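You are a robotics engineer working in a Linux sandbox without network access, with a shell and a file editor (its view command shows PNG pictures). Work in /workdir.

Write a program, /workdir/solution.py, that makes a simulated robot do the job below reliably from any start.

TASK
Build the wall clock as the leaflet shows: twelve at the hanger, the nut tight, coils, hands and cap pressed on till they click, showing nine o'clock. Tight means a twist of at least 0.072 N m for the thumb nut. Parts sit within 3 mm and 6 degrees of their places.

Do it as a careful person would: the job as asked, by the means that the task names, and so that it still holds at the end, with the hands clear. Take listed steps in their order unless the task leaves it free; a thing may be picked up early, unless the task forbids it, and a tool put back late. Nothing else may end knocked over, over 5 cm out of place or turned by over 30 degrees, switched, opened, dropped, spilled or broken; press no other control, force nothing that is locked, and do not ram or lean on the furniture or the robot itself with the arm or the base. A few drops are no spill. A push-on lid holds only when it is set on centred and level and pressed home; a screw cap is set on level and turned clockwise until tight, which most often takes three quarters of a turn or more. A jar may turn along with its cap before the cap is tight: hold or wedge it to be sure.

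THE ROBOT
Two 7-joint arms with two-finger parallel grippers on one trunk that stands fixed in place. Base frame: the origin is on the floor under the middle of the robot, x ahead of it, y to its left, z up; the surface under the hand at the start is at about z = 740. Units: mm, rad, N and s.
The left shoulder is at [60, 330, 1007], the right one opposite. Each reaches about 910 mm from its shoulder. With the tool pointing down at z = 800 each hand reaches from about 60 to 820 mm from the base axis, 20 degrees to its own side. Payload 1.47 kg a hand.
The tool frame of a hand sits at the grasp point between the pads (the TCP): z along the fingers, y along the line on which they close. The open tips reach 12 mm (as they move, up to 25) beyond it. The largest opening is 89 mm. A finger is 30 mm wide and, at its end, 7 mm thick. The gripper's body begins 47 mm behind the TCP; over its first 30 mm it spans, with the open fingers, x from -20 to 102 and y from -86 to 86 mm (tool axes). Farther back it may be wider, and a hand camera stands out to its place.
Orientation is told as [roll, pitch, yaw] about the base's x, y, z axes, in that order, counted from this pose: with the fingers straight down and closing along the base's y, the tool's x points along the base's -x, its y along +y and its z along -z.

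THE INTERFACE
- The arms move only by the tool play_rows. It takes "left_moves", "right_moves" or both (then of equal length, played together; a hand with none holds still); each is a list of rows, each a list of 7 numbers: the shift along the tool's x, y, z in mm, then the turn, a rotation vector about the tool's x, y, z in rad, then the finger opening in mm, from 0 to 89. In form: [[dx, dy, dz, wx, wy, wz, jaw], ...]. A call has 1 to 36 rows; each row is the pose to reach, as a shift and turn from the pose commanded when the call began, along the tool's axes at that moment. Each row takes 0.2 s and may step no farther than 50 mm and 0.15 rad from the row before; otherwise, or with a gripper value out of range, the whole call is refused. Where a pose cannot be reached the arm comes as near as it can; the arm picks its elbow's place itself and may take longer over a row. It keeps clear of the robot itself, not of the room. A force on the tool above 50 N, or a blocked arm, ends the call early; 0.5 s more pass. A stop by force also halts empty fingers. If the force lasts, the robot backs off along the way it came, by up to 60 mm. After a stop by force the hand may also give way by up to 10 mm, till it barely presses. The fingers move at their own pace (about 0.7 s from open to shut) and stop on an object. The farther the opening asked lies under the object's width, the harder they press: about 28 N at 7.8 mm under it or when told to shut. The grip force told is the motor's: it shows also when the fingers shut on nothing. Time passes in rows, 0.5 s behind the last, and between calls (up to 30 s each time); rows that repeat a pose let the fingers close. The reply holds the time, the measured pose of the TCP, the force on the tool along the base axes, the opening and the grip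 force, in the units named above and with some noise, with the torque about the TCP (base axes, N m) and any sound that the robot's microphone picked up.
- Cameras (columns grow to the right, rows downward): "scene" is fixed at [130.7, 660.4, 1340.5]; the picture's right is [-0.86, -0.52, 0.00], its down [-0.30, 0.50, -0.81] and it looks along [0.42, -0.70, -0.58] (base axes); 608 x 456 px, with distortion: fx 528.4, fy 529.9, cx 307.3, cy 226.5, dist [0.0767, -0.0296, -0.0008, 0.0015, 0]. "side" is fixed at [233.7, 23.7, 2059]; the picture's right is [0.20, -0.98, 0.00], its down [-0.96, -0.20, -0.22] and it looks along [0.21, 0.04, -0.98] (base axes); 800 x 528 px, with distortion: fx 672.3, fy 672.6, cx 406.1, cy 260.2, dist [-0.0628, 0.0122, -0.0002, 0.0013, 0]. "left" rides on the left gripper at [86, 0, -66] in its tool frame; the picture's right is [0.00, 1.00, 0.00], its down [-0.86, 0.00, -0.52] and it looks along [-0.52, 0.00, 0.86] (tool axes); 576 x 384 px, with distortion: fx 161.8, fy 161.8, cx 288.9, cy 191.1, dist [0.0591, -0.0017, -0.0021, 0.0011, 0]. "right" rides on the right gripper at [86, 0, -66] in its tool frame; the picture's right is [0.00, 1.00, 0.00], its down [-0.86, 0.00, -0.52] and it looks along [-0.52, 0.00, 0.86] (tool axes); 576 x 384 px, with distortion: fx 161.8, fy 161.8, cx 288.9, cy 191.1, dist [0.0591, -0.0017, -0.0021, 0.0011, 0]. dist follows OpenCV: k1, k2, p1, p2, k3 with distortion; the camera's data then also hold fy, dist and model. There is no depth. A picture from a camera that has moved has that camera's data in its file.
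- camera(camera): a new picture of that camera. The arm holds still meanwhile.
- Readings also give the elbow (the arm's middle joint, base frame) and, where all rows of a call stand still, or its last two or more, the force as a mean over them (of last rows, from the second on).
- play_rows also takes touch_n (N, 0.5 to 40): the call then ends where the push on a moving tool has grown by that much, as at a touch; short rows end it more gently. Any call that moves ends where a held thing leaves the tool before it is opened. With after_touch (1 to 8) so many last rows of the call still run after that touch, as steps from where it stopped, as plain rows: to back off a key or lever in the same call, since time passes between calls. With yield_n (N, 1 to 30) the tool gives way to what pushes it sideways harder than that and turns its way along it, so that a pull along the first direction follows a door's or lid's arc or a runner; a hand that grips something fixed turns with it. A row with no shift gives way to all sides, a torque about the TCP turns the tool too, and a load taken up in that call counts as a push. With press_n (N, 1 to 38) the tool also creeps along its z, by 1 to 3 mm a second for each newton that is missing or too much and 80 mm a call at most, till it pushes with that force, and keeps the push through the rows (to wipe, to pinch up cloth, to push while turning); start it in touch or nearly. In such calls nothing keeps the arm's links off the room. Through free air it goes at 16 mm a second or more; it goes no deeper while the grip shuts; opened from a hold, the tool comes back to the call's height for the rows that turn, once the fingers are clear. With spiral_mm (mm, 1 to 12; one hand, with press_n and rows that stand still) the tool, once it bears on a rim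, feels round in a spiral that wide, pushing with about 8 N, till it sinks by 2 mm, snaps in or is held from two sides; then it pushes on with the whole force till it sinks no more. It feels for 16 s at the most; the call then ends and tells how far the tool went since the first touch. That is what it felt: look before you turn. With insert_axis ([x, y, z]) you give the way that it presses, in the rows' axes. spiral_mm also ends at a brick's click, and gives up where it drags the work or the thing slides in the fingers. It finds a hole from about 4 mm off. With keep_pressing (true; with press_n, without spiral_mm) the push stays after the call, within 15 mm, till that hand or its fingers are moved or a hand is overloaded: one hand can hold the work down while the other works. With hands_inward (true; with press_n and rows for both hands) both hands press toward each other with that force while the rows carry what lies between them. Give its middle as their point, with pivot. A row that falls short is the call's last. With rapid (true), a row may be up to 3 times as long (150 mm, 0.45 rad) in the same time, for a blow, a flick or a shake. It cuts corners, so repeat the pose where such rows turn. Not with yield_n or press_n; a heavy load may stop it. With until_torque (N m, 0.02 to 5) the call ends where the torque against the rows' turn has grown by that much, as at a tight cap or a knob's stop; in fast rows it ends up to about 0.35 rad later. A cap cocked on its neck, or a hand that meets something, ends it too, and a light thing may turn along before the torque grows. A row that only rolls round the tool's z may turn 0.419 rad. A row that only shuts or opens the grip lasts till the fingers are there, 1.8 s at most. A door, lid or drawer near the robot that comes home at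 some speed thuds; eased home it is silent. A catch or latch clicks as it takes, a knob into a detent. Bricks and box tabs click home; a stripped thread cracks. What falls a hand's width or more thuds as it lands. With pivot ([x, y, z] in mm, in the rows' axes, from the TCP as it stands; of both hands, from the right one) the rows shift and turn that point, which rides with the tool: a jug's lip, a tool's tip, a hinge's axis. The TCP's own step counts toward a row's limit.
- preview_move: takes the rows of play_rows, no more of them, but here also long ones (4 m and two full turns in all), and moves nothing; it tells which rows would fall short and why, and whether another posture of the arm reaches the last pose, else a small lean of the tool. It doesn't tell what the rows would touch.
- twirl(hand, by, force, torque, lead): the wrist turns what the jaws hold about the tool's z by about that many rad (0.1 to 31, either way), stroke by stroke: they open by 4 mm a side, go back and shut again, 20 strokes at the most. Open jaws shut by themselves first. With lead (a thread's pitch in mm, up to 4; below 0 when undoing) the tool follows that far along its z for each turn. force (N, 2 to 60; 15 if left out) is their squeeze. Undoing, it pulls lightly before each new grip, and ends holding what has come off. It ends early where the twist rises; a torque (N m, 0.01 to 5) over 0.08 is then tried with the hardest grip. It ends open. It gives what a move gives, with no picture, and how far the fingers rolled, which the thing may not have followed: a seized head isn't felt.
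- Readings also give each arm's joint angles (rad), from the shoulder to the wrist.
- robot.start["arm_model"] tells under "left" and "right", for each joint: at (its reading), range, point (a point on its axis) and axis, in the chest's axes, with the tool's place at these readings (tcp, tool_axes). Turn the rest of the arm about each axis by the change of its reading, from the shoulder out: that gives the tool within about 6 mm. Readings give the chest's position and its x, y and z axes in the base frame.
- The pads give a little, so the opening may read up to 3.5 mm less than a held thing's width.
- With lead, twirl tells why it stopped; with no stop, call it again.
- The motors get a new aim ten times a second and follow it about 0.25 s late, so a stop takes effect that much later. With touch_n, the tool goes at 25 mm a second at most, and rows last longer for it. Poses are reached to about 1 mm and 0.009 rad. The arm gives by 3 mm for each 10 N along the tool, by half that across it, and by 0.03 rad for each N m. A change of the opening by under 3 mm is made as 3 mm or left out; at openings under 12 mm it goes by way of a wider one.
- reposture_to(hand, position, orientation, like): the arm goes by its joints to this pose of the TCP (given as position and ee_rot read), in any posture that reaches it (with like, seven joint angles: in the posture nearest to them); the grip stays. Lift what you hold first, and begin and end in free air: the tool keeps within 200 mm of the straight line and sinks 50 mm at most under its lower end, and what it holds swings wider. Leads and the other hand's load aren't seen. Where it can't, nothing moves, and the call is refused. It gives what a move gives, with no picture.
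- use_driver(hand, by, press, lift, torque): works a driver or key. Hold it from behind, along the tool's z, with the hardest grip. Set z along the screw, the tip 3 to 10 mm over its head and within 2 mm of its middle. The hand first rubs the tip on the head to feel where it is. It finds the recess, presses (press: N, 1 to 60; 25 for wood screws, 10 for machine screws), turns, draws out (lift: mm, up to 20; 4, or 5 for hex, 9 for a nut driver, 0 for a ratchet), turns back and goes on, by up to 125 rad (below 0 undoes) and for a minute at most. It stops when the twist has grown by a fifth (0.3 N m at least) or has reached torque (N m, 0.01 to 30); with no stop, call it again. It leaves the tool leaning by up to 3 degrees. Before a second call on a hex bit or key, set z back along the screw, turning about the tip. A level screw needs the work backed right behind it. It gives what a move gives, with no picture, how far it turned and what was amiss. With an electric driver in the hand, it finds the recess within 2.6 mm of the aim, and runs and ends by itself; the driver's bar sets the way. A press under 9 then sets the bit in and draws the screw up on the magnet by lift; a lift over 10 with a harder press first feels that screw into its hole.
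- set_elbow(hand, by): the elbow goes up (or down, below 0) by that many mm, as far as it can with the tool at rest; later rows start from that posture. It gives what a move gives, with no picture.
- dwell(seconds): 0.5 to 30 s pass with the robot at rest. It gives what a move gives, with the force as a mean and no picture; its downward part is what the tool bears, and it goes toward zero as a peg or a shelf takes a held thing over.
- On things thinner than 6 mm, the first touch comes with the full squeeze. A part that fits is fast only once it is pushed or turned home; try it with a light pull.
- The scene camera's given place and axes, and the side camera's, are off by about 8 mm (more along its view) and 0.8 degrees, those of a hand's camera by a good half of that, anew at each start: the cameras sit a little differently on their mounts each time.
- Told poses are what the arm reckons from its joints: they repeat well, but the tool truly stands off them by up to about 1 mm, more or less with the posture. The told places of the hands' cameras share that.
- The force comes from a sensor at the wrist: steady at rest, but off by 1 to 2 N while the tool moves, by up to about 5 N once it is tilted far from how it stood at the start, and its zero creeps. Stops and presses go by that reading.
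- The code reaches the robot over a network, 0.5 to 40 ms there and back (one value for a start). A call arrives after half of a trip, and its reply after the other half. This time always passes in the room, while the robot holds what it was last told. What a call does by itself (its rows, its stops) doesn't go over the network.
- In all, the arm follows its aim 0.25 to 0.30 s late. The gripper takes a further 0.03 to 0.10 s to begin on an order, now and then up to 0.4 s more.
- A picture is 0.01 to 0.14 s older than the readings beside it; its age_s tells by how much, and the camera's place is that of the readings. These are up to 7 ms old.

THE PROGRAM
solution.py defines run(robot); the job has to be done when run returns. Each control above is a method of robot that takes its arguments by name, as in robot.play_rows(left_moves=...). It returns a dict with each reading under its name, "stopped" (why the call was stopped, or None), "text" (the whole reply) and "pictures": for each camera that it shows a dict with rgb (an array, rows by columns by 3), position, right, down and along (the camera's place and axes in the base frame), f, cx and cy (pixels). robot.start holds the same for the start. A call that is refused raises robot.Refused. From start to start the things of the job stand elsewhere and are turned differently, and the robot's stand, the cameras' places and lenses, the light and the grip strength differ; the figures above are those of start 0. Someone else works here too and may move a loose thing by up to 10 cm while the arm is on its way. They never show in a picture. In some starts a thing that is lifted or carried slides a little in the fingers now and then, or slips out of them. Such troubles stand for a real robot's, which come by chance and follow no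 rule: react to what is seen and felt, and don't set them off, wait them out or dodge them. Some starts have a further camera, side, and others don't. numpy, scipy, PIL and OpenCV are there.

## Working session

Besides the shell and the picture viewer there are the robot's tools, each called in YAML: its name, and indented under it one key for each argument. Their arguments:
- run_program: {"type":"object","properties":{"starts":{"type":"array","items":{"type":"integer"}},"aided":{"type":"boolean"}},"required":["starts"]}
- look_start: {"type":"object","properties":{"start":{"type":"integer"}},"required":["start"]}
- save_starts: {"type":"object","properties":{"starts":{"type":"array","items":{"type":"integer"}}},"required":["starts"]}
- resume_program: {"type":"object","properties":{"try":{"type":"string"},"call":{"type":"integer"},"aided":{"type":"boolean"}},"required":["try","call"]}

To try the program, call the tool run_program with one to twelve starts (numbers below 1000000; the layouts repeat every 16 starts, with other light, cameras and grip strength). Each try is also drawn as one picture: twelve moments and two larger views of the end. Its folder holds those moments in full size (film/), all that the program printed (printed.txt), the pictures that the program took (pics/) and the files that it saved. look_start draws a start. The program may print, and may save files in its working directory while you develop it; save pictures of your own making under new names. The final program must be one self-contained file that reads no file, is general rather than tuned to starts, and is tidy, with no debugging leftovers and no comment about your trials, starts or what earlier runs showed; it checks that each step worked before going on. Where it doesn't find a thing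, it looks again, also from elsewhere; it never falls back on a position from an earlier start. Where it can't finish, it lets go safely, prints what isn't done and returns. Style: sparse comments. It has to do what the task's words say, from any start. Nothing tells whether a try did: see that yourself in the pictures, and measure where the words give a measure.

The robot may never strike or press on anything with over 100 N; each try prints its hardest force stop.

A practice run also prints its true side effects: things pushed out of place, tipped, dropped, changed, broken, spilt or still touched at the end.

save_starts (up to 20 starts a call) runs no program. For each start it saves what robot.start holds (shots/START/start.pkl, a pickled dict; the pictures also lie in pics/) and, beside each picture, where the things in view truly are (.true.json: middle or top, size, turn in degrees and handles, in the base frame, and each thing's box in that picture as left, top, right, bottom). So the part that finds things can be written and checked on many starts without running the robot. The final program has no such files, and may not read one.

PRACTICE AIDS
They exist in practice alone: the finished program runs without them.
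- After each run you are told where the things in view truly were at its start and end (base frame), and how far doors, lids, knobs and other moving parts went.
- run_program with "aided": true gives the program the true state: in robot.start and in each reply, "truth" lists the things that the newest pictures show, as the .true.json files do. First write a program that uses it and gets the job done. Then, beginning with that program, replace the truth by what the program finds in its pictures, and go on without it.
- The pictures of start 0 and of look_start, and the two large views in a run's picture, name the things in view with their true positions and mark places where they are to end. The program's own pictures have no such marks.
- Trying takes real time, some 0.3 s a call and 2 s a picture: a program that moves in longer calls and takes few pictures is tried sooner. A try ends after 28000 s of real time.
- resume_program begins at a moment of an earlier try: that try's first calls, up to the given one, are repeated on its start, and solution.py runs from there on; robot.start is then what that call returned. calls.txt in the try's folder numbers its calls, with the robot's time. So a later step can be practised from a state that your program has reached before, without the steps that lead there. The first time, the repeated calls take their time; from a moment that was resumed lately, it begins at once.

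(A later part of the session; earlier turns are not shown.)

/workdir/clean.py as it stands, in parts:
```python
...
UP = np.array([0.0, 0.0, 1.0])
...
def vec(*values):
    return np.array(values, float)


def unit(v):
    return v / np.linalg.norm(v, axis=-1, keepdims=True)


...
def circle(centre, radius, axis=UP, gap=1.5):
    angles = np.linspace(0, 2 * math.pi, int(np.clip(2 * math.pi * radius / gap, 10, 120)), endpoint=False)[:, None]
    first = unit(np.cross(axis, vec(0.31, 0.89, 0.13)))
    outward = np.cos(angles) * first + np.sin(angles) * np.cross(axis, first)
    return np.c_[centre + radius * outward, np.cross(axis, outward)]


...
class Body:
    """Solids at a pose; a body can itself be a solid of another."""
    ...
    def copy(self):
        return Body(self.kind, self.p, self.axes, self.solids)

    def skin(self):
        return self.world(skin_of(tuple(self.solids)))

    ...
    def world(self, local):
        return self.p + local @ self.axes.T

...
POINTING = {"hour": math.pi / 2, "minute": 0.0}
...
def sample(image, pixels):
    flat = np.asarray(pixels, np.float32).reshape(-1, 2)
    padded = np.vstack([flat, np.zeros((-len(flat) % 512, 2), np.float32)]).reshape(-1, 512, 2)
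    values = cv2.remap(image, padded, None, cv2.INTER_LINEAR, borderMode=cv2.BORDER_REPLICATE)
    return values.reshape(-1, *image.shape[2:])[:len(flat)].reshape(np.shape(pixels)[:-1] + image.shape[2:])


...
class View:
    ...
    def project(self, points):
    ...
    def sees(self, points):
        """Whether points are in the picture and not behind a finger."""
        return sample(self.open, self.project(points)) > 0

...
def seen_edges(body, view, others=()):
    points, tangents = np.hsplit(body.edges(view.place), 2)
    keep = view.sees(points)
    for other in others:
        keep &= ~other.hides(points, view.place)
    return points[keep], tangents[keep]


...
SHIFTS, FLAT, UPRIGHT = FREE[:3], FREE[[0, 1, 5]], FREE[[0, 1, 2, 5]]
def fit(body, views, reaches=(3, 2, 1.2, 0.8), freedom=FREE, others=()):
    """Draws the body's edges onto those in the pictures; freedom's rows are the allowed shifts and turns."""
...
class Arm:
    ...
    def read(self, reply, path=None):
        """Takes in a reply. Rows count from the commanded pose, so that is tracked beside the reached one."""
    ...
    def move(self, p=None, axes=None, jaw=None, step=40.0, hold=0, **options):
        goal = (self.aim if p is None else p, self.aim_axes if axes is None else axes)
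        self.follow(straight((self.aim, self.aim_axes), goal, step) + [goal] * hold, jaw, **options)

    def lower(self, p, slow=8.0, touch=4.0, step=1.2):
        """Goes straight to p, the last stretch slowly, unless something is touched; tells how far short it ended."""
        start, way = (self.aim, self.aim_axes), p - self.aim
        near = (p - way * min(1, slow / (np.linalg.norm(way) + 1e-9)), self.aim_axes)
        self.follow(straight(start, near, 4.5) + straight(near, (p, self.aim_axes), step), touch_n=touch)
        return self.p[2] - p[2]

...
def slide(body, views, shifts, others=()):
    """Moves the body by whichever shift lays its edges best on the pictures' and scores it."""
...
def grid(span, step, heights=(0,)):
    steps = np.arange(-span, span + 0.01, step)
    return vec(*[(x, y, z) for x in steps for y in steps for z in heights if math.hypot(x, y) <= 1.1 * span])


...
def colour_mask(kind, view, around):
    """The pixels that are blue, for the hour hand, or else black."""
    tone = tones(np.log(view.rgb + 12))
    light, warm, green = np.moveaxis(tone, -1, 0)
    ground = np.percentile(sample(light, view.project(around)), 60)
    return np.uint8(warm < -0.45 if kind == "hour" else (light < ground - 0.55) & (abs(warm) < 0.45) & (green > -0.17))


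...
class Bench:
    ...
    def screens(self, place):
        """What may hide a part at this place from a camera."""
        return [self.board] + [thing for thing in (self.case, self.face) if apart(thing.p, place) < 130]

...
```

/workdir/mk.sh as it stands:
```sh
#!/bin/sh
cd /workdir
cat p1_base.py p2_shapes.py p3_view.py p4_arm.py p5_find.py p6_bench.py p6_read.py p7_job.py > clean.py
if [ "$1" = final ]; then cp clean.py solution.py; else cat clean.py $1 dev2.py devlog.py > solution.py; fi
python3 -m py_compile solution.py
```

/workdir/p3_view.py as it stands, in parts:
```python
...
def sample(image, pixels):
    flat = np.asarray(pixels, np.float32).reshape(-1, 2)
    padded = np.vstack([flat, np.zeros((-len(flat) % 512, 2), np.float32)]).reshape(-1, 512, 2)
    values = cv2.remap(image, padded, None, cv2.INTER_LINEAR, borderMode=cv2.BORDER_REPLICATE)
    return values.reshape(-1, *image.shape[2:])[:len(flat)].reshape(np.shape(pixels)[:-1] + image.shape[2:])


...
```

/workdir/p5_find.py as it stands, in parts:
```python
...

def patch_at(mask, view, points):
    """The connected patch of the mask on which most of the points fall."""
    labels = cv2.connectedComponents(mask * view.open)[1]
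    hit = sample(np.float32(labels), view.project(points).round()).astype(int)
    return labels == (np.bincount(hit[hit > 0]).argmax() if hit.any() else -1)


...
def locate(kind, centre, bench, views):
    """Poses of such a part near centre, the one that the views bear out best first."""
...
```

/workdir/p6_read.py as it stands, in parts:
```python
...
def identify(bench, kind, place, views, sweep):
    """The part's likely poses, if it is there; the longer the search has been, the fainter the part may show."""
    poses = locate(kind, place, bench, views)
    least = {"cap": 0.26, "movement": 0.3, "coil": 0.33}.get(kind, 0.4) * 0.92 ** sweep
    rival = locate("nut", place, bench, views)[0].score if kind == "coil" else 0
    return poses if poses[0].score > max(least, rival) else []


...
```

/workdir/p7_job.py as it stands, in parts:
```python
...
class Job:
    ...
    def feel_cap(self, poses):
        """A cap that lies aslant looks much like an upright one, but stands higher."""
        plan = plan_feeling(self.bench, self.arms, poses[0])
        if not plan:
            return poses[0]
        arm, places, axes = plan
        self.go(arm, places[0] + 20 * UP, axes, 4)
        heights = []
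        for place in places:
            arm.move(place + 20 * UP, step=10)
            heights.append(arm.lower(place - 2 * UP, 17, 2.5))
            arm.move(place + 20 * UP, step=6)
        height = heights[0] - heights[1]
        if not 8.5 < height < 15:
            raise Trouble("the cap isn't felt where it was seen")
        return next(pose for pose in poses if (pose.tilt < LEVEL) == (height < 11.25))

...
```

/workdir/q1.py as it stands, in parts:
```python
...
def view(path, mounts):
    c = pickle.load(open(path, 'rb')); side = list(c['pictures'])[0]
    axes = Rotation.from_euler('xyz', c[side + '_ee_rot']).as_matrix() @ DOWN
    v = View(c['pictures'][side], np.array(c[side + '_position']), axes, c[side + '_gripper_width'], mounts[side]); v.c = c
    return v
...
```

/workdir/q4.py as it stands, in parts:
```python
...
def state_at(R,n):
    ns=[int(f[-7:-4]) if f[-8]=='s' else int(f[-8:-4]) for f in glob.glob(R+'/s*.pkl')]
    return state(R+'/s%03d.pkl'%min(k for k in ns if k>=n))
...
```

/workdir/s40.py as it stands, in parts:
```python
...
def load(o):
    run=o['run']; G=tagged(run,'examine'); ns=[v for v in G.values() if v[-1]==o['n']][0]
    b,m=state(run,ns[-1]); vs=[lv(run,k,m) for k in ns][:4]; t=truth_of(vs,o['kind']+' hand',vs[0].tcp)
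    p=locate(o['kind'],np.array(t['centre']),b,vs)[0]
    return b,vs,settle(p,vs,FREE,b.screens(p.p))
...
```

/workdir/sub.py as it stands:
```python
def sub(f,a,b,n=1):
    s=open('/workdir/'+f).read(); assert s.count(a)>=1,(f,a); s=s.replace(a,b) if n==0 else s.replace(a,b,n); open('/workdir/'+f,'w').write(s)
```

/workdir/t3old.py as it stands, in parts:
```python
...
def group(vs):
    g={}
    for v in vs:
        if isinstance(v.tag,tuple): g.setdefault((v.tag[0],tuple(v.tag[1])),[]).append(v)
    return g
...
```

View /workdir/v/a.png

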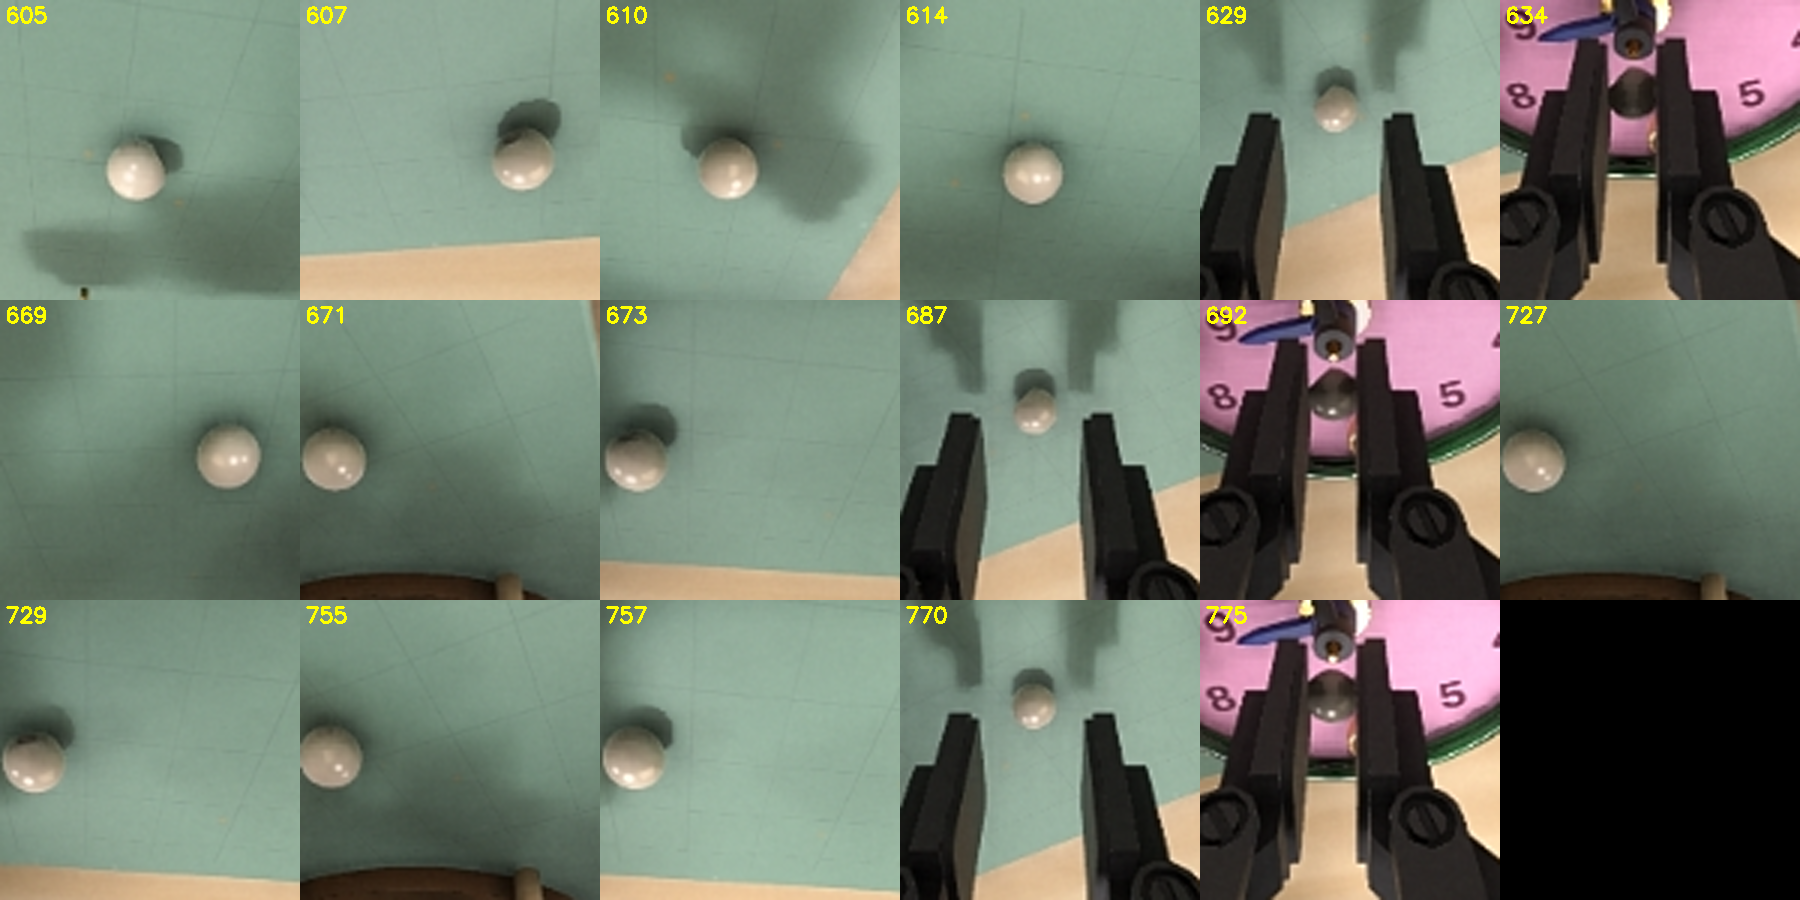

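```bash
cd /workdir && grep -n '"cap"' p2_shapes.py | head -3; python3 - <<'EOF'
import glob,re
rows=[]
for f in sorted(glob.glob('runs/0[34]*/out.txt')):
    L=open(f).read().split('\n')
    for i,l in enumerate(L):
        if ' feel_cap ' in l and ' lower short' in L[i-1] and ' lower short' in L[i-2]:
            h=[float(re.search(r'short (\S+)',x).group(1)) for x in L[i-2:i]]
            m=re.search(r'tilt (\d+) sc.*err (\[.*\]) T(\d+) <- tilt (\d+)',l)
            if m: rows.append((int(m.group(3)),round(h[0]-h[1],2),int(m.group(4)),f[5:-8],re.sub(' +',' ',m.group(2))))
rows.sort()
print('upright',[r[1] for r in rows if r[0]<10]); print('seen as', [r[2] for r in rows if r[0]<10])
for r in rows:
    if r[0]>=10: print(r)
EOF
```

```text
159:    "cap": [Ball(6.5, 5.0, 0)],
165:           "minute": vec(14, 0, 3), "cap": vec(0, 0, 5)}
167:ROUND = ("coil", "nut", "cap")
upright [9.8, 10.1, 10.1, 10.2, 10.2, 10.2, 10.2, 10.3, 10.3, 10.3, 10.3, 10.3, 10.3, 10.3, 10.4, 10.4, 10.4, 10.4, 10.4, 10.5, 10.6, 10.6, 10.6, 10.6, 10.6, 10.7, 10.7, 10.7, 10.8, 10.8, 10.9, 10.9, 11.0, 11.0, 11.0, 11.1, 11.2, 11.3]
seen as [0, 0, 0, 0, 0, 0, 0, 0, 0, 0, 0, 0, 0, 0, 0, 0, 0, 0, 0, 0, 0, 0, 0, 0, 0, 0, 0, 0, 0, 0, 0, 0, 0, 0, 0, 0, 0, 90]
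(67, 11.5, 0, '035_start22', '[0.4 0. 0.9]')
(67, 11.7, 60, '038_start30', '[ 0.4 -0.6 0.8]')
(67, 11.8, 0, '042_start34', '[1.1 0.6 0.7]')
(67, 12.1, 75, '049_start3012', '[-0.6 -1.1 0.4]')
(67, 12.3, 0, '043_start38', '[0.4 0.1 0.7]')
(131, 11.7, 0, '049_start3012', '[3.3 0.8 0.3]')
```

```bash
cd /workdir && cat > q7.py <<'EOF'
import os; os.environ['OMP_NUM_THREADS']=os.environ['OPENBLAS_NUM_THREADS']='1'
from q4 import *
cv2.setNumThreads(1)
from multiprocessing import Pool
def loose(b,vs,others):
    sc=[];n=[]
    for v in vs:
        c=slide(b.copy(),[v],grid(1,.5,(-1,0,1)),others)
        sc.append(fit(c,[v],(1.2,.8,.8),SHIFTS,others).score); n.append(len(seen_edges(c,v,others)[0]))
    return np.average(sc,weights=np.array(n)+1e-9)
def loose2(b,vs,others):
    sc=[];n=[]
    for v in vs:
        c=fit(b.copy(),[v],(2,1.2,.8,.8),SHIFTS,others)
        sc.append(c.score); n.append(len(seen_edges(c,v,others)[0]))
    return np.average(sc,weights=np.array(n)+1e-9)
def shadow(b,vs):
    L={'hour':26,'minute':38}[b.kind]
    spine=b.world(vec(*[(x,0,1.7) for x in np.arange(10,L,2.)])); hub=b.world(3*UP)
    ins=[];outs=[]
    for v in vs:
        m=colour_mask(b.kind,v,b.middle+grid(30,5)).astype(np.float32)
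        eye=unit(v.place-b.middle); side=unit(np.cross(eye,b.axes[:,0]))
        ring=circle(hub,10,eye)[:,:3]
        I=np.vstack([spine,circle(hub,3,eye)[:,:3]]); O=np.vstack([spine+5.5*side,spine-5.5*side,ring])
        ins+=list(sample(m,v.project(I))[v.sees(I)]); outs+=list(sample(m,v.project(O))[v.sees(O)])
    return np.mean(ins or [0]),np.mean(outs or [0])
def work(R):
    C=pickle.load(open(R+'/cands.pkl','rb')); last=None
    for c in C:
        if c['ns']!=last: last=c['ns']; bench,m=state_at(R,last[-1]); vs=[view(R+'/c%03d.pkl'%n,m) for n in last]
        b=Body(c['kind'],c['p'],c['axes']); o=bench.screens(b.middle)
        c['raw']=fit(b.copy(),vs,(.8,),SHIFTS,o).score
        c['loose']=loose(b,vs,o); c['loose2']=loose2(b,vs,o)
        c['mask']=shadow(b,vs) if b.kind in POINTING else (0,0)
    return C
if __name__=='__main__':
    with Pool(2) as P: C=sum(P.map(work,sorted(os.path.dirname(f) for f in glob.glob('runs/*/cands.pkl'))),[])
    pickle.dump(C,open('cands.pkl','wb')); print(len(C))
EOF
timeout 560 python3 q7.py; cat > q8.py <<'EOF'
import pickle,numpy as np
np.set_printoptions(precision=2,suppress=True,linewidth=220)
C=pickle.load(open('cands.pkl','rb'))
for c in C: c['m']=c['mask'][0]-c['mask'][1]; c['adj']=c['loose2']+c['score']-c['raw']
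for k in ('coil','nut','hour','minute','cap'):
    T=[c for c in C if c['kind']==k and c['err']<4.5]; F=[c for c in C if c['kind']==k and c['err']>9]
    print(k,len(T),len(F),'mid',sum(c['kind']==k and 4.5<=c['err']<=9 for c in C))
    for s in ('score','loose','loose2','adj')+(('m',) if k in('hour','minute') else ()):
        print('  %-6s T'%s,np.sort([c[s] for c in T])[:9],'med %.2f'%np.median([c[s] for c in T]),' F',np.sort([c[s] for c in F])[::-1][:9])
EOF
python3 q8.py
```

```text
1471
coil 170 174 mid 0
  score  T [0.23 0.41 0.42 0.43 0.43 0.44 0.45 0.45 0.46] med 0.56  F [0.5  0.49 0.49 0.45 0.39 0.39 0.34 0.34 0.3 ]
  loose  T [0.21 0.33 0.33 0.33 0.34 0.34 0.34 0.34 0.35] med 0.42  F [0.59 0.57 0.55 0.54 0.51 0.48 0.48 0.47 0.46]
  loose2 T [0.22 0.32 0.33 0.33 0.33 0.33 0.34 0.34 0.34] med 0.42  F [0.6  0.59 0.55 0.55 0.51 0.5  0.48 0.48 0.47]
  adj    T [0.27 0.45 0.48 0.49 0.49 0.49 0.49 0.5  0.5 ] med 0.61  F [0.78 0.66 0.65 0.64 0.63 0.58 0.55 0.54 0.53]
nut 56 284 mid 0
  score  T [0.44 0.49 0.49 0.5  0.53 0.54 0.54 0.55 0.55] med 0.62  F [0.48 0.48 0.48 0.47 0.47 0.47 0.47 0.47 0.47]
  loose  T [0.51 0.52 0.53 0.54 0.54 0.55 0.57 0.57 0.57] med 0.64  F [0.49 0.49 0.49 0.49 0.48 0.48 0.48 0.48 0.48]
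  loose2 T [0.52 0.52 0.54 0.55 0.56 0.57 0.57 0.58 0.59] med 0.66  F [0.49 0.49 0.49 0.49 0.49 0.48 0.48 0.48 0.48]
  adj    T [0.6  0.62 0.63 0.63 0.64 0.65 0.65 0.66 0.67] med 0.75  F [0.67 0.64 0.64 0.63 0.63 0.63 0.62 0.62 0.61]
hour 67 77 mid 0
  score  T [0.28 0.49 0.54 0.56 0.57 0.59 0.59 0.6  0.62] med 0.68  F [0.47 0.46 0.45 0.45 0.44 0.44 0.44 0.43 0.43]
  loose  T [0.41 0.6  0.62 0.63 0.63 0.63 0.63 0.64 0.65] med 0.70  F [0.43 0.43 0.43 0.42 0.42 0.42 0.42 0.41 0.41]
  loose2 T [0.41 0.55 0.6  0.62 0.63 0.64 0.64 0.65 0.65] med 0.70  F [0.45 0.44 0.44 0.44 0.44 0.43 0.43 0.43 0.43]
  adj    T [0.41 0.62 0.64 0.68 0.68 0.69 0.69 0.69 0.69] med 0.86  F [0.6  0.58 0.56 0.55 0.54 0.54 0.54 0.53 0.53]
  m      T [0.74 0.75 0.77 0.8  0.81 0.83 0.83 0.83 0.85] med 0.93  F [0.24 0.   0.   0.   0.   0.   0.   0.   0.  ]
minute 95 283 mid 0
  score  T [0.21 0.25 0.27 0.3  0.32 0.32 0.32 0.35 0.41] med 0.61  F [0.54 0.39 0.37 0.37 0.37 0.37 0.36 0.36 0.36]
  loose  T [0.24 0.26 0.42 0.43 0.47 0.49 0.49 0.5  0.5 ] med 0.65  F [0.84 0.55 0.54 0.48 0.46 0.46 0.45 0.45 0.44]
  loose2 T [0.21 0.25 0.29 0.42 0.45 0.45 0.47 0.48 0.5 ] med 0.65  F [0.81 0.56 0.55 0.47 0.47 0.42 0.41 0.38 0.36]
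  adj    T [0.24 0.34 0.38 0.54 0.56 0.56 0.56 0.57 0.61] med 0.77  F [1.26 0.87 0.71 0.67 0.6  0.59 0.51 0.49 0.47]
  m      T [0.52 0.53 0.6  0.6  0.61 0.61 0.63 0.65 0.65] med 0.79  F [0.42 0.38 0.32 0.3  0.3  0.29 0.28 0.25 0.23]
cap 51 214 mid 0
  score  T [0.27 0.3  0.32 0.35 0.37 0.37 0.38 0.39 0.42] med 0.54  F [0.63 0.54 0.52 0.51 0.5  0.49 0.48 0.48 0.48]
  loose  T [0.25 0.28 0.3  0.34 0.35 0.37 0.38 0.39 0.4 ] med 0.60  F [0.63 0.54 0.53 0.53 0.52 0.52 0.5  0.49 0.48]
  loose2 T [0.29 0.31 0.35 0.37 0.39 0.39 0.4  0.41 0.41] med 0.62  F [0.61 0.53 0.51 0.5  0.5  0.49 0.49 0.49 0.49]
  adj    T [0.36 0.4  0.42 0.42 0.45 0.46 0.47 0.48 0.49] med 0.69  F [1.09 0.89 0.73 0.71 0.67 0.66 0.66 0.64 0.62]
```

```bash
cd /workdir && cat >> q8.py <<'EOF'
print()
for k in ('hour','minute'):
  for w in (.4,.6,1):
    T=[c['score']+w*c['m'] for c in C if c['kind']==k and c['err']<4.5]; F=[c['score']+w*c['m'] for c in C if c['kind']==k and c['err']>9]
    print(k,w,np.sort(T)[:8],np.sort(F)[::-1][:8])
for k in ('coil','nut','hour','minute','cap'):
    F=sorted([c for c in C if c['kind']==k==c['sought'] and c['err']>9],key=lambda c:-c['score'])
    print(k,len(F),[('%.2f u%.1f %s %d z%d'%(c['score'],c['unlike'],c['near'][1][:9],c['near'][0],c['p'][2])) for c in F[:7]])
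    T=sorted([c for c in C if c['kind']==k and c['err']<4.5],key=lambda c:c['score'])
    print('   T',[('%.2f m%.2f e%.1f %s %d'%(c['score'],c['m'],c['err'],c['R'][5:].replace('_start',':'),c['ns'][0])) for c in T[:5]])
EOF
python3 q8.py | tail -17
```

```text
hour 0.4 [0.61 0.84 0.9  0.9  0.91 0.94 0.94 0.95] [0.47 0.46 0.45 0.45 0.44 0.44 0.44 0.43]
hour 0.6 [0.78 1.02 1.04 1.05 1.1  1.11 1.12 1.13] [0.47 0.46 0.45 0.45 0.44 0.44 0.44 0.43]
hour 1 [1.11 1.34 1.36 1.37 1.43 1.44 1.48 1.48] [0.47 0.46 0.45 0.45 0.44 0.44 0.44 0.43]
minute 0.4 [0.46 0.47 0.51 0.57 0.58 0.59 0.59 0.62] [0.57 0.47 0.4  0.37 0.37 0.37 0.37 0.37]
minute 0.6 [0.57 0.6  0.63 0.7  0.72 0.73 0.73 0.76] [0.59 0.51 0.47 0.44 0.42 0.41 0.4  0.39]
minute 1 [0.78 0.86 0.87 0.97 0.99 0.99 1.01 1.01] [0.63 0.61 0.61 0.59 0.53 0.51 0.51 0.49]
coil 18 ['0.26 u1.6 pearl cap 6 z750', '0.23 u3.4 hour coil 64 z766', '0.17 u2.6 pearl cap 4 z750', '0.16 u3.0 hour coil 28 z755', '0.13 u3.4 hour coil 31 z757', '0.13 u3.0 hour coil 39 z753', '0.12 u3.7 hour coil 39 z752']
   T ['0.23 m0.00 e0.3 044:49 323', '0.41 m0.00 e1.0 044:51 260', '0.42 m0.00 e0.3 044:49 598', '0.43 m0.00 e0.7 038:32 264', '0.43 m0.00 e0.5 043:23 235']
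nut 15 ['0.26 u5.7 thumb nut 39 z750', '0.21 u4.7 minute ha 14 z746', '0.20 u4.8 minute ha 14 z740', '0.20 u4.9 minute ha 14 z740', '0.19 u4.7 minute ha 14 z740', '0.17 u5.1 minute ha 14 z752', '0.16 u4.9 minute ha 16 z744']
   T ['0.44 m0.00 e1.6 044:14 637', '0.49 m0.00 e1.4 044:17 710', '0.49 m0.00 e1.2 049:2001 309', '0.50 m0.00 e1.2 044:14 689', '0.53 m0.00 e0.9 043:43 385']
hour 0 []
   T ['0.28 m0.83 e3.8 044:14 902', '0.49 m0.88 e1.6 043:44 447', '0.54 m0.94 e0.9 044:50 620', '0.56 m0.94 e1.3 043:43 465', '0.57 m0.94 e0.5 038:36 336']
minute 18 ['0.54 u3.3 minute ha 42 z740', '0.39 u3.9 minute ha 54 z740', '0.31 u4.0 minute ha 42 z741', '0.28 u4.0 minute ha 43 z742', '0.27 u5.2 hour coil 34 z753', '0.26 u5.2 hour coil 45 z763', '0.25 u4.0 minute ha 42 z742']
   T ['0.21 m0.65 e0.8 043:39 399', '0.25 m0.53 e0.9 038:31 695', '0.27 m0.60 e2.8 038:31 563', '0.30 m0.67 e1.4 049:2001 465', '0.32 m0.67 e1.9 049:2001 667']
cap 21 ['0.22 u1.5 hour coil 36 z755', '0.20 u1.4 pearl cap 40 z741', '0.19 u1.5 pearl cap 36 z749', '0.16 u1.9 hour coil 56 z754', '0.13 u2.0 pearl cap 35 z750', '0.12 u1.9 pearl cap 42 z740', '0.10 u1.1 pearl cap 41 z740']
   T ['0.27 m0.00 e0.5 043:23 493', '0.30 m0.00 e0.4 038:32 507', '0.32 m0.00 e0.7 043:39 466', '0.35 m0.00 e0.6 043:43 597', '0.37 m0.00 e1.3 044:14 990']
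```

```bash
cd /workdir && python3 - <<'EOF'
from sub import sub
sub('p5_find.py', '''def patch_at(mask, view, points):''', '''def cover(hand, views):
    """How much more of a clock hand's colour the pictures show within its outline than just outside it."""
    length = np.linalg.norm(hand.skin() - hand.p, axis=1).max()
    hub, spine = hand.world(3 * UP), hand.world(vec(*[(x, 0, 1.7) for x in np.arange(10, length - 5, 2)]))
    inside, outside = [0], [0]
    for view in views:
        mask, eye = colour_mask(hand.kind, view, hand.middle + grid(30, 5)), unit(view.place - hand.middle)
        side = 5.5 * unit(np.cross(eye, hand.axes[:, 0]))
        for hits, points in ((inside, np.vstack([spine, circle(hub, 3, eye)[:, :3]])),
                             (outside, np.vstack([spine + side, spine - side, circle(hub, 10, eye)[:, :3]]))):
            hits.extend(sample(mask, view.project(points[view.sees(points)])))
    return np.mean(inside) - np.mean(outside)


def patch_at(mask, view, points):''')
sub('p6_read.py', '''    least = {"cap": 0.26, "movement": 0.3, "coil": 0.33}.get(kind, 0.4) * 0.92 ** sweep
    rival = locate("nut", place, bench, views)[0].score if kind == "coil" else 0
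    return poses if poses[0].score > max(least, rival) else []''', '''    score = poses[0].score + (cover(poses[0], views) if kind in POINTING else 0)
    least = {"cap": 0.26, "movement": 0.3, "coil": 0.33, "nut": 0.4}.get(kind, 0.88) * 0.92 ** sweep
    rival = locate("nut", place, bench, views)[0].score if kind == "coil" else 0
    return poses if score > max(least, rival) else []''')
sub('p7_job.py', '''        for place in places:
            arm.move(place + 20 * UP, step=10)
            heights.append(arm.lower(place - 2 * UP, 17, 2.5))
''', '''        for place, low in zip(places, (6, -3)):
            arm.move(place + 20 * UP, step=10)
            heights.append(low + arm.lower(place + low * UP, 9, 2.5, 0.3))
''')
EOF
./mk.sh; cat > q9.py <<'EOF'
from q4 import *
C=[c for c in pickle.load(open('cands.pkl','rb')) if c['kind'] in POINTING]
C=sorted([c for c in C if c['err']<4.5],key=lambda c:c['score']+c['mask'][0]-c['mask'][1])[:8]+sorted([c for c in C if c['err']>9],key=lambda c:-c['score']-c['mask'][0]+c['mask'][1])[:8]
for c in C:
    bench,m=state_at(c['R'],c['ns'][-1]); vs=[view(c['R']+'/c%03d.pkl'%n,m) for n in c['ns']]
    print('%.2f'%(c['score']+cover(Body(c['kind'],c['p'],c['axes']),vs)),end=' ')
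print(sample(np.zeros((9,9),np.uint8),np.zeros((1,2))).shape)
try: print(sample(np.zeros((9,9),np.uint8),np.zeros((0,2))).shape)
except Exception as e: print('empty fails',str(e)[:80])
EOF
python3 q9.py; cat mkres.py x5.py
```

```text
0.78 0.82 0.86 0.98 0.98 0.99 1.00 1.00 0.62 0.59 0.63 0.59 0.55 0.51 0.50 0.48 (1,)
empty fails OpenCV(4.12.0) /io/opencv/modules/imgproc/src/imgwarp.cpp:1703: error: (-215:Ass
import sys,base64
d=base64.b64encode(open(sys.argv[1],'rb').read()).decode()
s=open('/workdir/restore.py').read().replace("pickle.load(open(path, 'rb'))","pickle.loads(__import__('base64').b64decode(path))")
open('/workdir/x5.py','w').write(s+'''

def run(robot):
    job = Job(robot); restore(job, %r)
    for kind in %r: job.attempt(job.fit_small, kind)
    job.finish()
'''%(d,sys.argv[2].split(',')))


def restore(job, path):
    import pickle
    st = pickle.loads(__import__('base64').b64decode(path)); b = st['bench']; bench = job.bench
    def mk(x):
        if x is None: return None
        body = Body(x[0], x[1], x[2]); body.solids = body.solids + [mk(s) for s in x[3]]; return body
    bench.board, bench.case, bench.face, bench.movement = (mk(b[k]) for k in ('board', 'case', 'face', 'movement'))
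    bench.face_on, bench.movement_in = b['face_on'], b['movement_in']
    for p, _, unlike in b['spots']:
        s = Spot(p); s.unlike = unlike; bench.spots.append(s)
    for arm in job.arms: arm.mount = st['mounts'][arm.side]
    job.busy = job.left


def run(robot):
    job = Job(robot); restore(job, 'gASVWw0AAAAAAAB9lCiMBWJlbmNolH2UKIwFYm9hcmSUKGgDjBZudW1weS5fY29yZS5tdWx0aWFycmF5lIwMX3JlY29uc3RydWN0lJOUjAVudW1weZSMB25kYXJyYXmUk5RLAIWUQwFilIeUUpQoSwFLA4WUaAeMBWR0eXBllJOUjAJmOJSJiIeUUpQoSwOMATyUTk5OSv////9K/////0sAdJRiiUMYHl7v+kWGgkAI6btIqK9hQAAAAAAAgIdAlHSUYmgGaAlLAIWUaAuHlFKUKEsBSwNLA4aUaBOJQ0gNbAWs/f/vP3Ae7sikaVg/AAAAAAAAAABwHu7IpGlYvw1sBaz9/+8/AAAAAAAAAAAAAAAAAAAAAAAAAAAAAAAAAAAAAAAA8D+UdJRiXZR0lIwEY2FzZZQoaCBoBmgJSwCFlGgLh5RSlChLAUsDhZRoE4lDGGfWPPooboFAQ53W0QmCYUAAAAAAAICHQJR0lGJoBmgJSwCFlGgLh5RSlChLAUsDSwOGlGgTiUNIgmrBTfr/7z/KEIix7RdjPwAAAAAAAAAAyxCIse0XY7+DasFN+v/vPwAAAAAAAAAAAAAAAAAAAAAAAAAAAAAAAAAAAAAAAPA/lHSUYl2UdJSMBGZhY2WUKGgvaAZoCUsAhZRoC4eUUpQoSwFLA4WUaBOJQxgzsct5hWuBQNXe/TuCqGFAAAAAAABAiECUdJRiaAZoCUsAhZRoC4eUUpQoSwFLA0sDhpRoE4lDSJ7BtMz8/+8/1qyVlJCfXL8AAAAAAAAAANOslZSQn1w/oMG0zPz/7z8AAAAAAAAAAAAAAAAAAAAAAAAAAAAAAAAAAAAAAADwP5R0lGJdlCgojANwaW6UaAZoCUsAhZRoC4eUUpQoSwFLA4WUaBOJQxgAAAAAAABOQAAAAAAAAAAAAAAAAAAAAACUdJRiaAZoCUsAhZRoC4eUUpQoSwFLA0sDhpRoE4lDSAAAAAAAAPA/AAAAAAAAAAAAAAAAAAAAAAAAAAAAAAAAAAAAAAAA8D8AAAAAAAAAAAAAAAAAAAAAAAAAAAAAAAAAAAAAAADwP5R0lGJdlHSUKGg9aAZoCUsAhZRoC4eUUpQoSwFLA4WUaBOJQxhHFuPPw4vwPAAAAAAAAE5AAAAAAAAAAACUdJRiaEZdlHSUKGg9aAZoCUsAhZRoC4eUUpQoSwFLA4WUaBOJQxgAAAAAAABOwEcW48/DiwA9AAAAAAAAAACUdJRiaEZdlHSUKGg9aAZoCUsAhZRoC4eUUpQoSwFLA4WUaBOJQxhpodS3pdEIvQAAAAAAAE7AAAAAAAAAAACUdJRiaEZdlHSUKIwFc2hhZnSUaAZoCUsAhZRoC4eUUpQoSwFLA4WUaBOJQxgAAAAAAAAAgAAAAAAAAACAAAAAAAAAMMCUdJRiaEZdlHSUKIwEY29pbJRoBmgJSwCFlGgLh5RSlChLAUsDhZRoE4lDGIC5XoefBU5AjTZHXc5W6L8AAAAAAAAQQJR0lGJoBmgJSwCFlGgLh5RSlChLAUsDSwOGlGgTiUNInkUkcK3/7z9j9KW3KyyCPwAAAAAAAAAAZPSltyssgr+gRSRwrf/vPwAAAAAAAAAAAAAAAAAAAAAAAAAAAAAAAAAAAAAAAPA/lHSUYl2UdJQoaG1oBmgJSwCFlGgLh5RSlChLAUsDhZRoE4lDGFO9L4k4jOc/97M5EyDoTUAAAAAAAAAQQJR0lGJoBmgJSwCFlGgLh5RSlChLAUsDSwOGlGgTiUNIH3uQMkrr7z+sY+fIHTGyvwAAAAAAAAAArmPnyB0xsj8he5AySuvvPwAAAAAAAAAAAAAAAAAAAAAAAAAAAAAAAAAAAAAAAPA/lHSUYl2UdJQoaG1oBmgJSwCFlGgLh5RSlChLAUsDhZRoE4lDGBY7IyC7GU7AZb2ovqCK4r8AAAAAAAAQQJR0lGJoBmgJSwCFlGgLh5RSlChLAUsDSwOGlGgTiUNIhbZdysP/7z/AYPUlpgl/PwAAAAAAAAAAwmD1JaYJf7+Htl3Kw//vPwAAAAAAAAAAAAAAAAAAAAAAAAAAAAAAAAAAAAAAAPA/lHSUYl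2UdJQoaG1oBmgJSwCFlGgLh5RSlChLAUsDhZRoE4lDGKa67AVgycS/NJvEk5p0TsAAAAAAAAAQQJR0lGJoBmgJSwCFlGgLh5RSlChLAUsDSwOGlGgTiUNIxDoNNez/7z9VD4FUq8txvwAAAAAAAAAAVQ+BVKvLcT/FOg017P/vPwAAAAAAAAAAAAAAAAAAAAAAAAAAAAAAAAAAAAAAAPA/lHSUYl2UdJRldJSMCG1vdmVtZW50lE6MB2ZhY2Vfb26UiIwLbW92ZW1lbnRfaW6UiIwFc3BvdHOUXZQoaAZoCUsAhZRoC4eUUpQoSwFLA4WUaBOJQxg0w+B0B4p8QAXcxlUpLFPAAAAAAACAh0CUdJRiSwB9lChobWgEjAZzY2FsYXKUk5RoE0MIile9ZQnTCUCUhpRSlIwDbnV0lGi0aBNDCBTwxfICeRlAlIaUUpSMA2NhcJRotGgTQwjL+YO8JS7xP5SGlFKUjARob3VylGi0aBNDCO2A3YZDaR1AlIaUUpSMBm1pbnV0ZZRotGgTQwhx2zQbPIEXQJSGlFKUdYeUaAZoCUsAhZRoC4eUUpQoSwFLA4WUaBOJQxhBUlJtak5/QAi3ma6nJ2pAAAAAAACAh0CUdJRiSwB9lChobWi0aBNDCL9ollgBwBNAlIaUUpRouGi0aBNDCOoRbvwwDRpAlIaUUpRovGi0aBNDCJm1QUs4+AlAlIaUUpRowGi0aBNDCKiFK6HxnxxAlIaUUpRoxGi0aBNDCD0o8EUrmxNAlIaUUpR1h5RoBmgJSwCFlGgLh5RSlChLAUsDhZRoE4lDGHVn8lzZmn9A6Wi6KJCIW0AAAAAAAGCIQJR0lGJLAH2UKGhtR0AEAAAAAAAAaLhHQAQAAAAAAABovEdABAAAAAAAAGjAR0AEAAAAAAAAaMRHQAQAAAAAAAB1h5RoBmgJSwCFlGgLh5RSlChLAUsDhZRoE4lDGFyL3KWVN4BAwTGhkbOoYUAAAAAAAGCIQJR0lGJLAH2UKGhtR0AEAAAAAAAAaLhHQAQAAAAAAABovEdABAAAAAAAAGjAR0AEAAAAAAAAaMRHQAQAAAAAAAB1h5RoBmgJSwCFlGgLh5RSlChLAUsDhZRoE4lDGBsrcZQujIBACU6Pm20aaEAAAAAAAGCIQJR0lGJLAH2UKGhtR0AEAAAAAAAAaLhHQAQAAAAAAABovEdABAAAAAAAAGjAR0AEAAAAAAAAaMRHQAQAAAAAAAB1h5RoBmgJSwCFlGgLh5RSlChLAUsDhZRoE4lDGBBVImnEc4FAyU+wdFeLZkAAAAAAAGCIQJR0lGJLAH2UKGhtR0AEAAAAAAAAaLhHQAQAAAAAAABovEdABAAAAAAAAGjAR0AEAAAAAAAAaMRHQAQAAAAAAAB1h5RoBmgJSwCFlGgLh5RSlChLAUsDhZRoE4lDGDsI+E46K4JAnaXxmz39I8AAAAAAAICHQJR0lGJLAH2UKGhtaLRoE0MIsyw5rCReH0CUhpRSlGi4aLRoE0MIY1IgzlTBIUCUhpRSlGi8aLRoE0MIMqJy+moIIUCUhpRSlGjAaLRoE0MIEp3t1kgA7T+UhpRSlGjEaLRoE0MIGfzWWS4zGUCUhpRSlHWHlGgGaAlLAIWUaAuHlFKUKEsBSwOFlGgTiUMYbjAUA9qjgkAoQ3bvXJphQAAAAAAAYIhAlHSUYksAfZQoaG1HQAQAAAAAAABouEdABAAAAAAAAGi8R0AEAAAAAAAAaMBHQAQAAAAAAABoxEdABAAAAAAAAHWHlGgGaAlLAIWUaAuHlFKUKEsBSwOFlGgTiUMYyFDlf/CphEB3zEcyQqtjwAAAAAAAIIdAlHSUYksAfZQoaG1otGgTQwgC7e3UzgAVQJSGlFKUaLhotGgTQwhdOMXw3VUQQJSGlFKUaLxotGgTQwgMm0s4n6oaQJSGlFKUaMBotGgTQwjE8+dkgbkVQJSGlFKUaMRotGgTQwgXwIAVjZPwP5SGlFKUdYeUaAZoCUsAhZRoC4eUUpQoSwFLA4WUaBOJQxgw594TYmWDQJD3rrqeMGpAAAAAAACAh0CUdJRiSwB9lChobWi0aBNDCL8dZQGGNwlAlIaUUpRouGi0aBNDCAdBtqsyBAlAlIaUUpRovGi0aBNDCFSQxS95zhZAlIaUUpRowGi0aBNDCJGCSicdQiNAlIaUUpRoxGi0aBNDCLgSVwaA3xhAlIaUUpR1h5RldYwGbW91bnRzlH2UKIwEbGVmdJRoBmgJSwCFlGgLh5RSlChLAUsGhZRoE4lDMGO5B/Mt8PS/zKNrq6/Z9j/VY5Fj9pX0PzG25U6sMoa//rEbNMpBar99XHq1fx1uP5R0lGKMBXJpZ2h0lGgGaAlLAIWUaAuHlFKUKEsBSwaFlG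gTiUMwzUOcmL/1EEBvkP9DtBbHvyYqOuEaoCHA3X2eNrytQj+Qk+D+15NnvzvWa4asBlG/lHSUYnV1Lg==')
    for kind in ['nut']: job.attempt(job.fit_small, kind)
    job.finish()
```

```bash
cd /workdir && python3 - <<'EOF'
from sub import sub
sub('p3_view.py', 'np.zeros((-len(flat) % 512, 2), np.float32)', 'np.zeros((512 - len(flat) % 512, 2), np.float32)')
EOF
./mk.sh; python3 q9.py
```

```text
0.78 0.82 0.86 0.98 0.98 0.99 1.00 1.00 0.62 0.59 0.63 0.59 0.55 0.51 0.50 0.48 (1,)
(0,)
```

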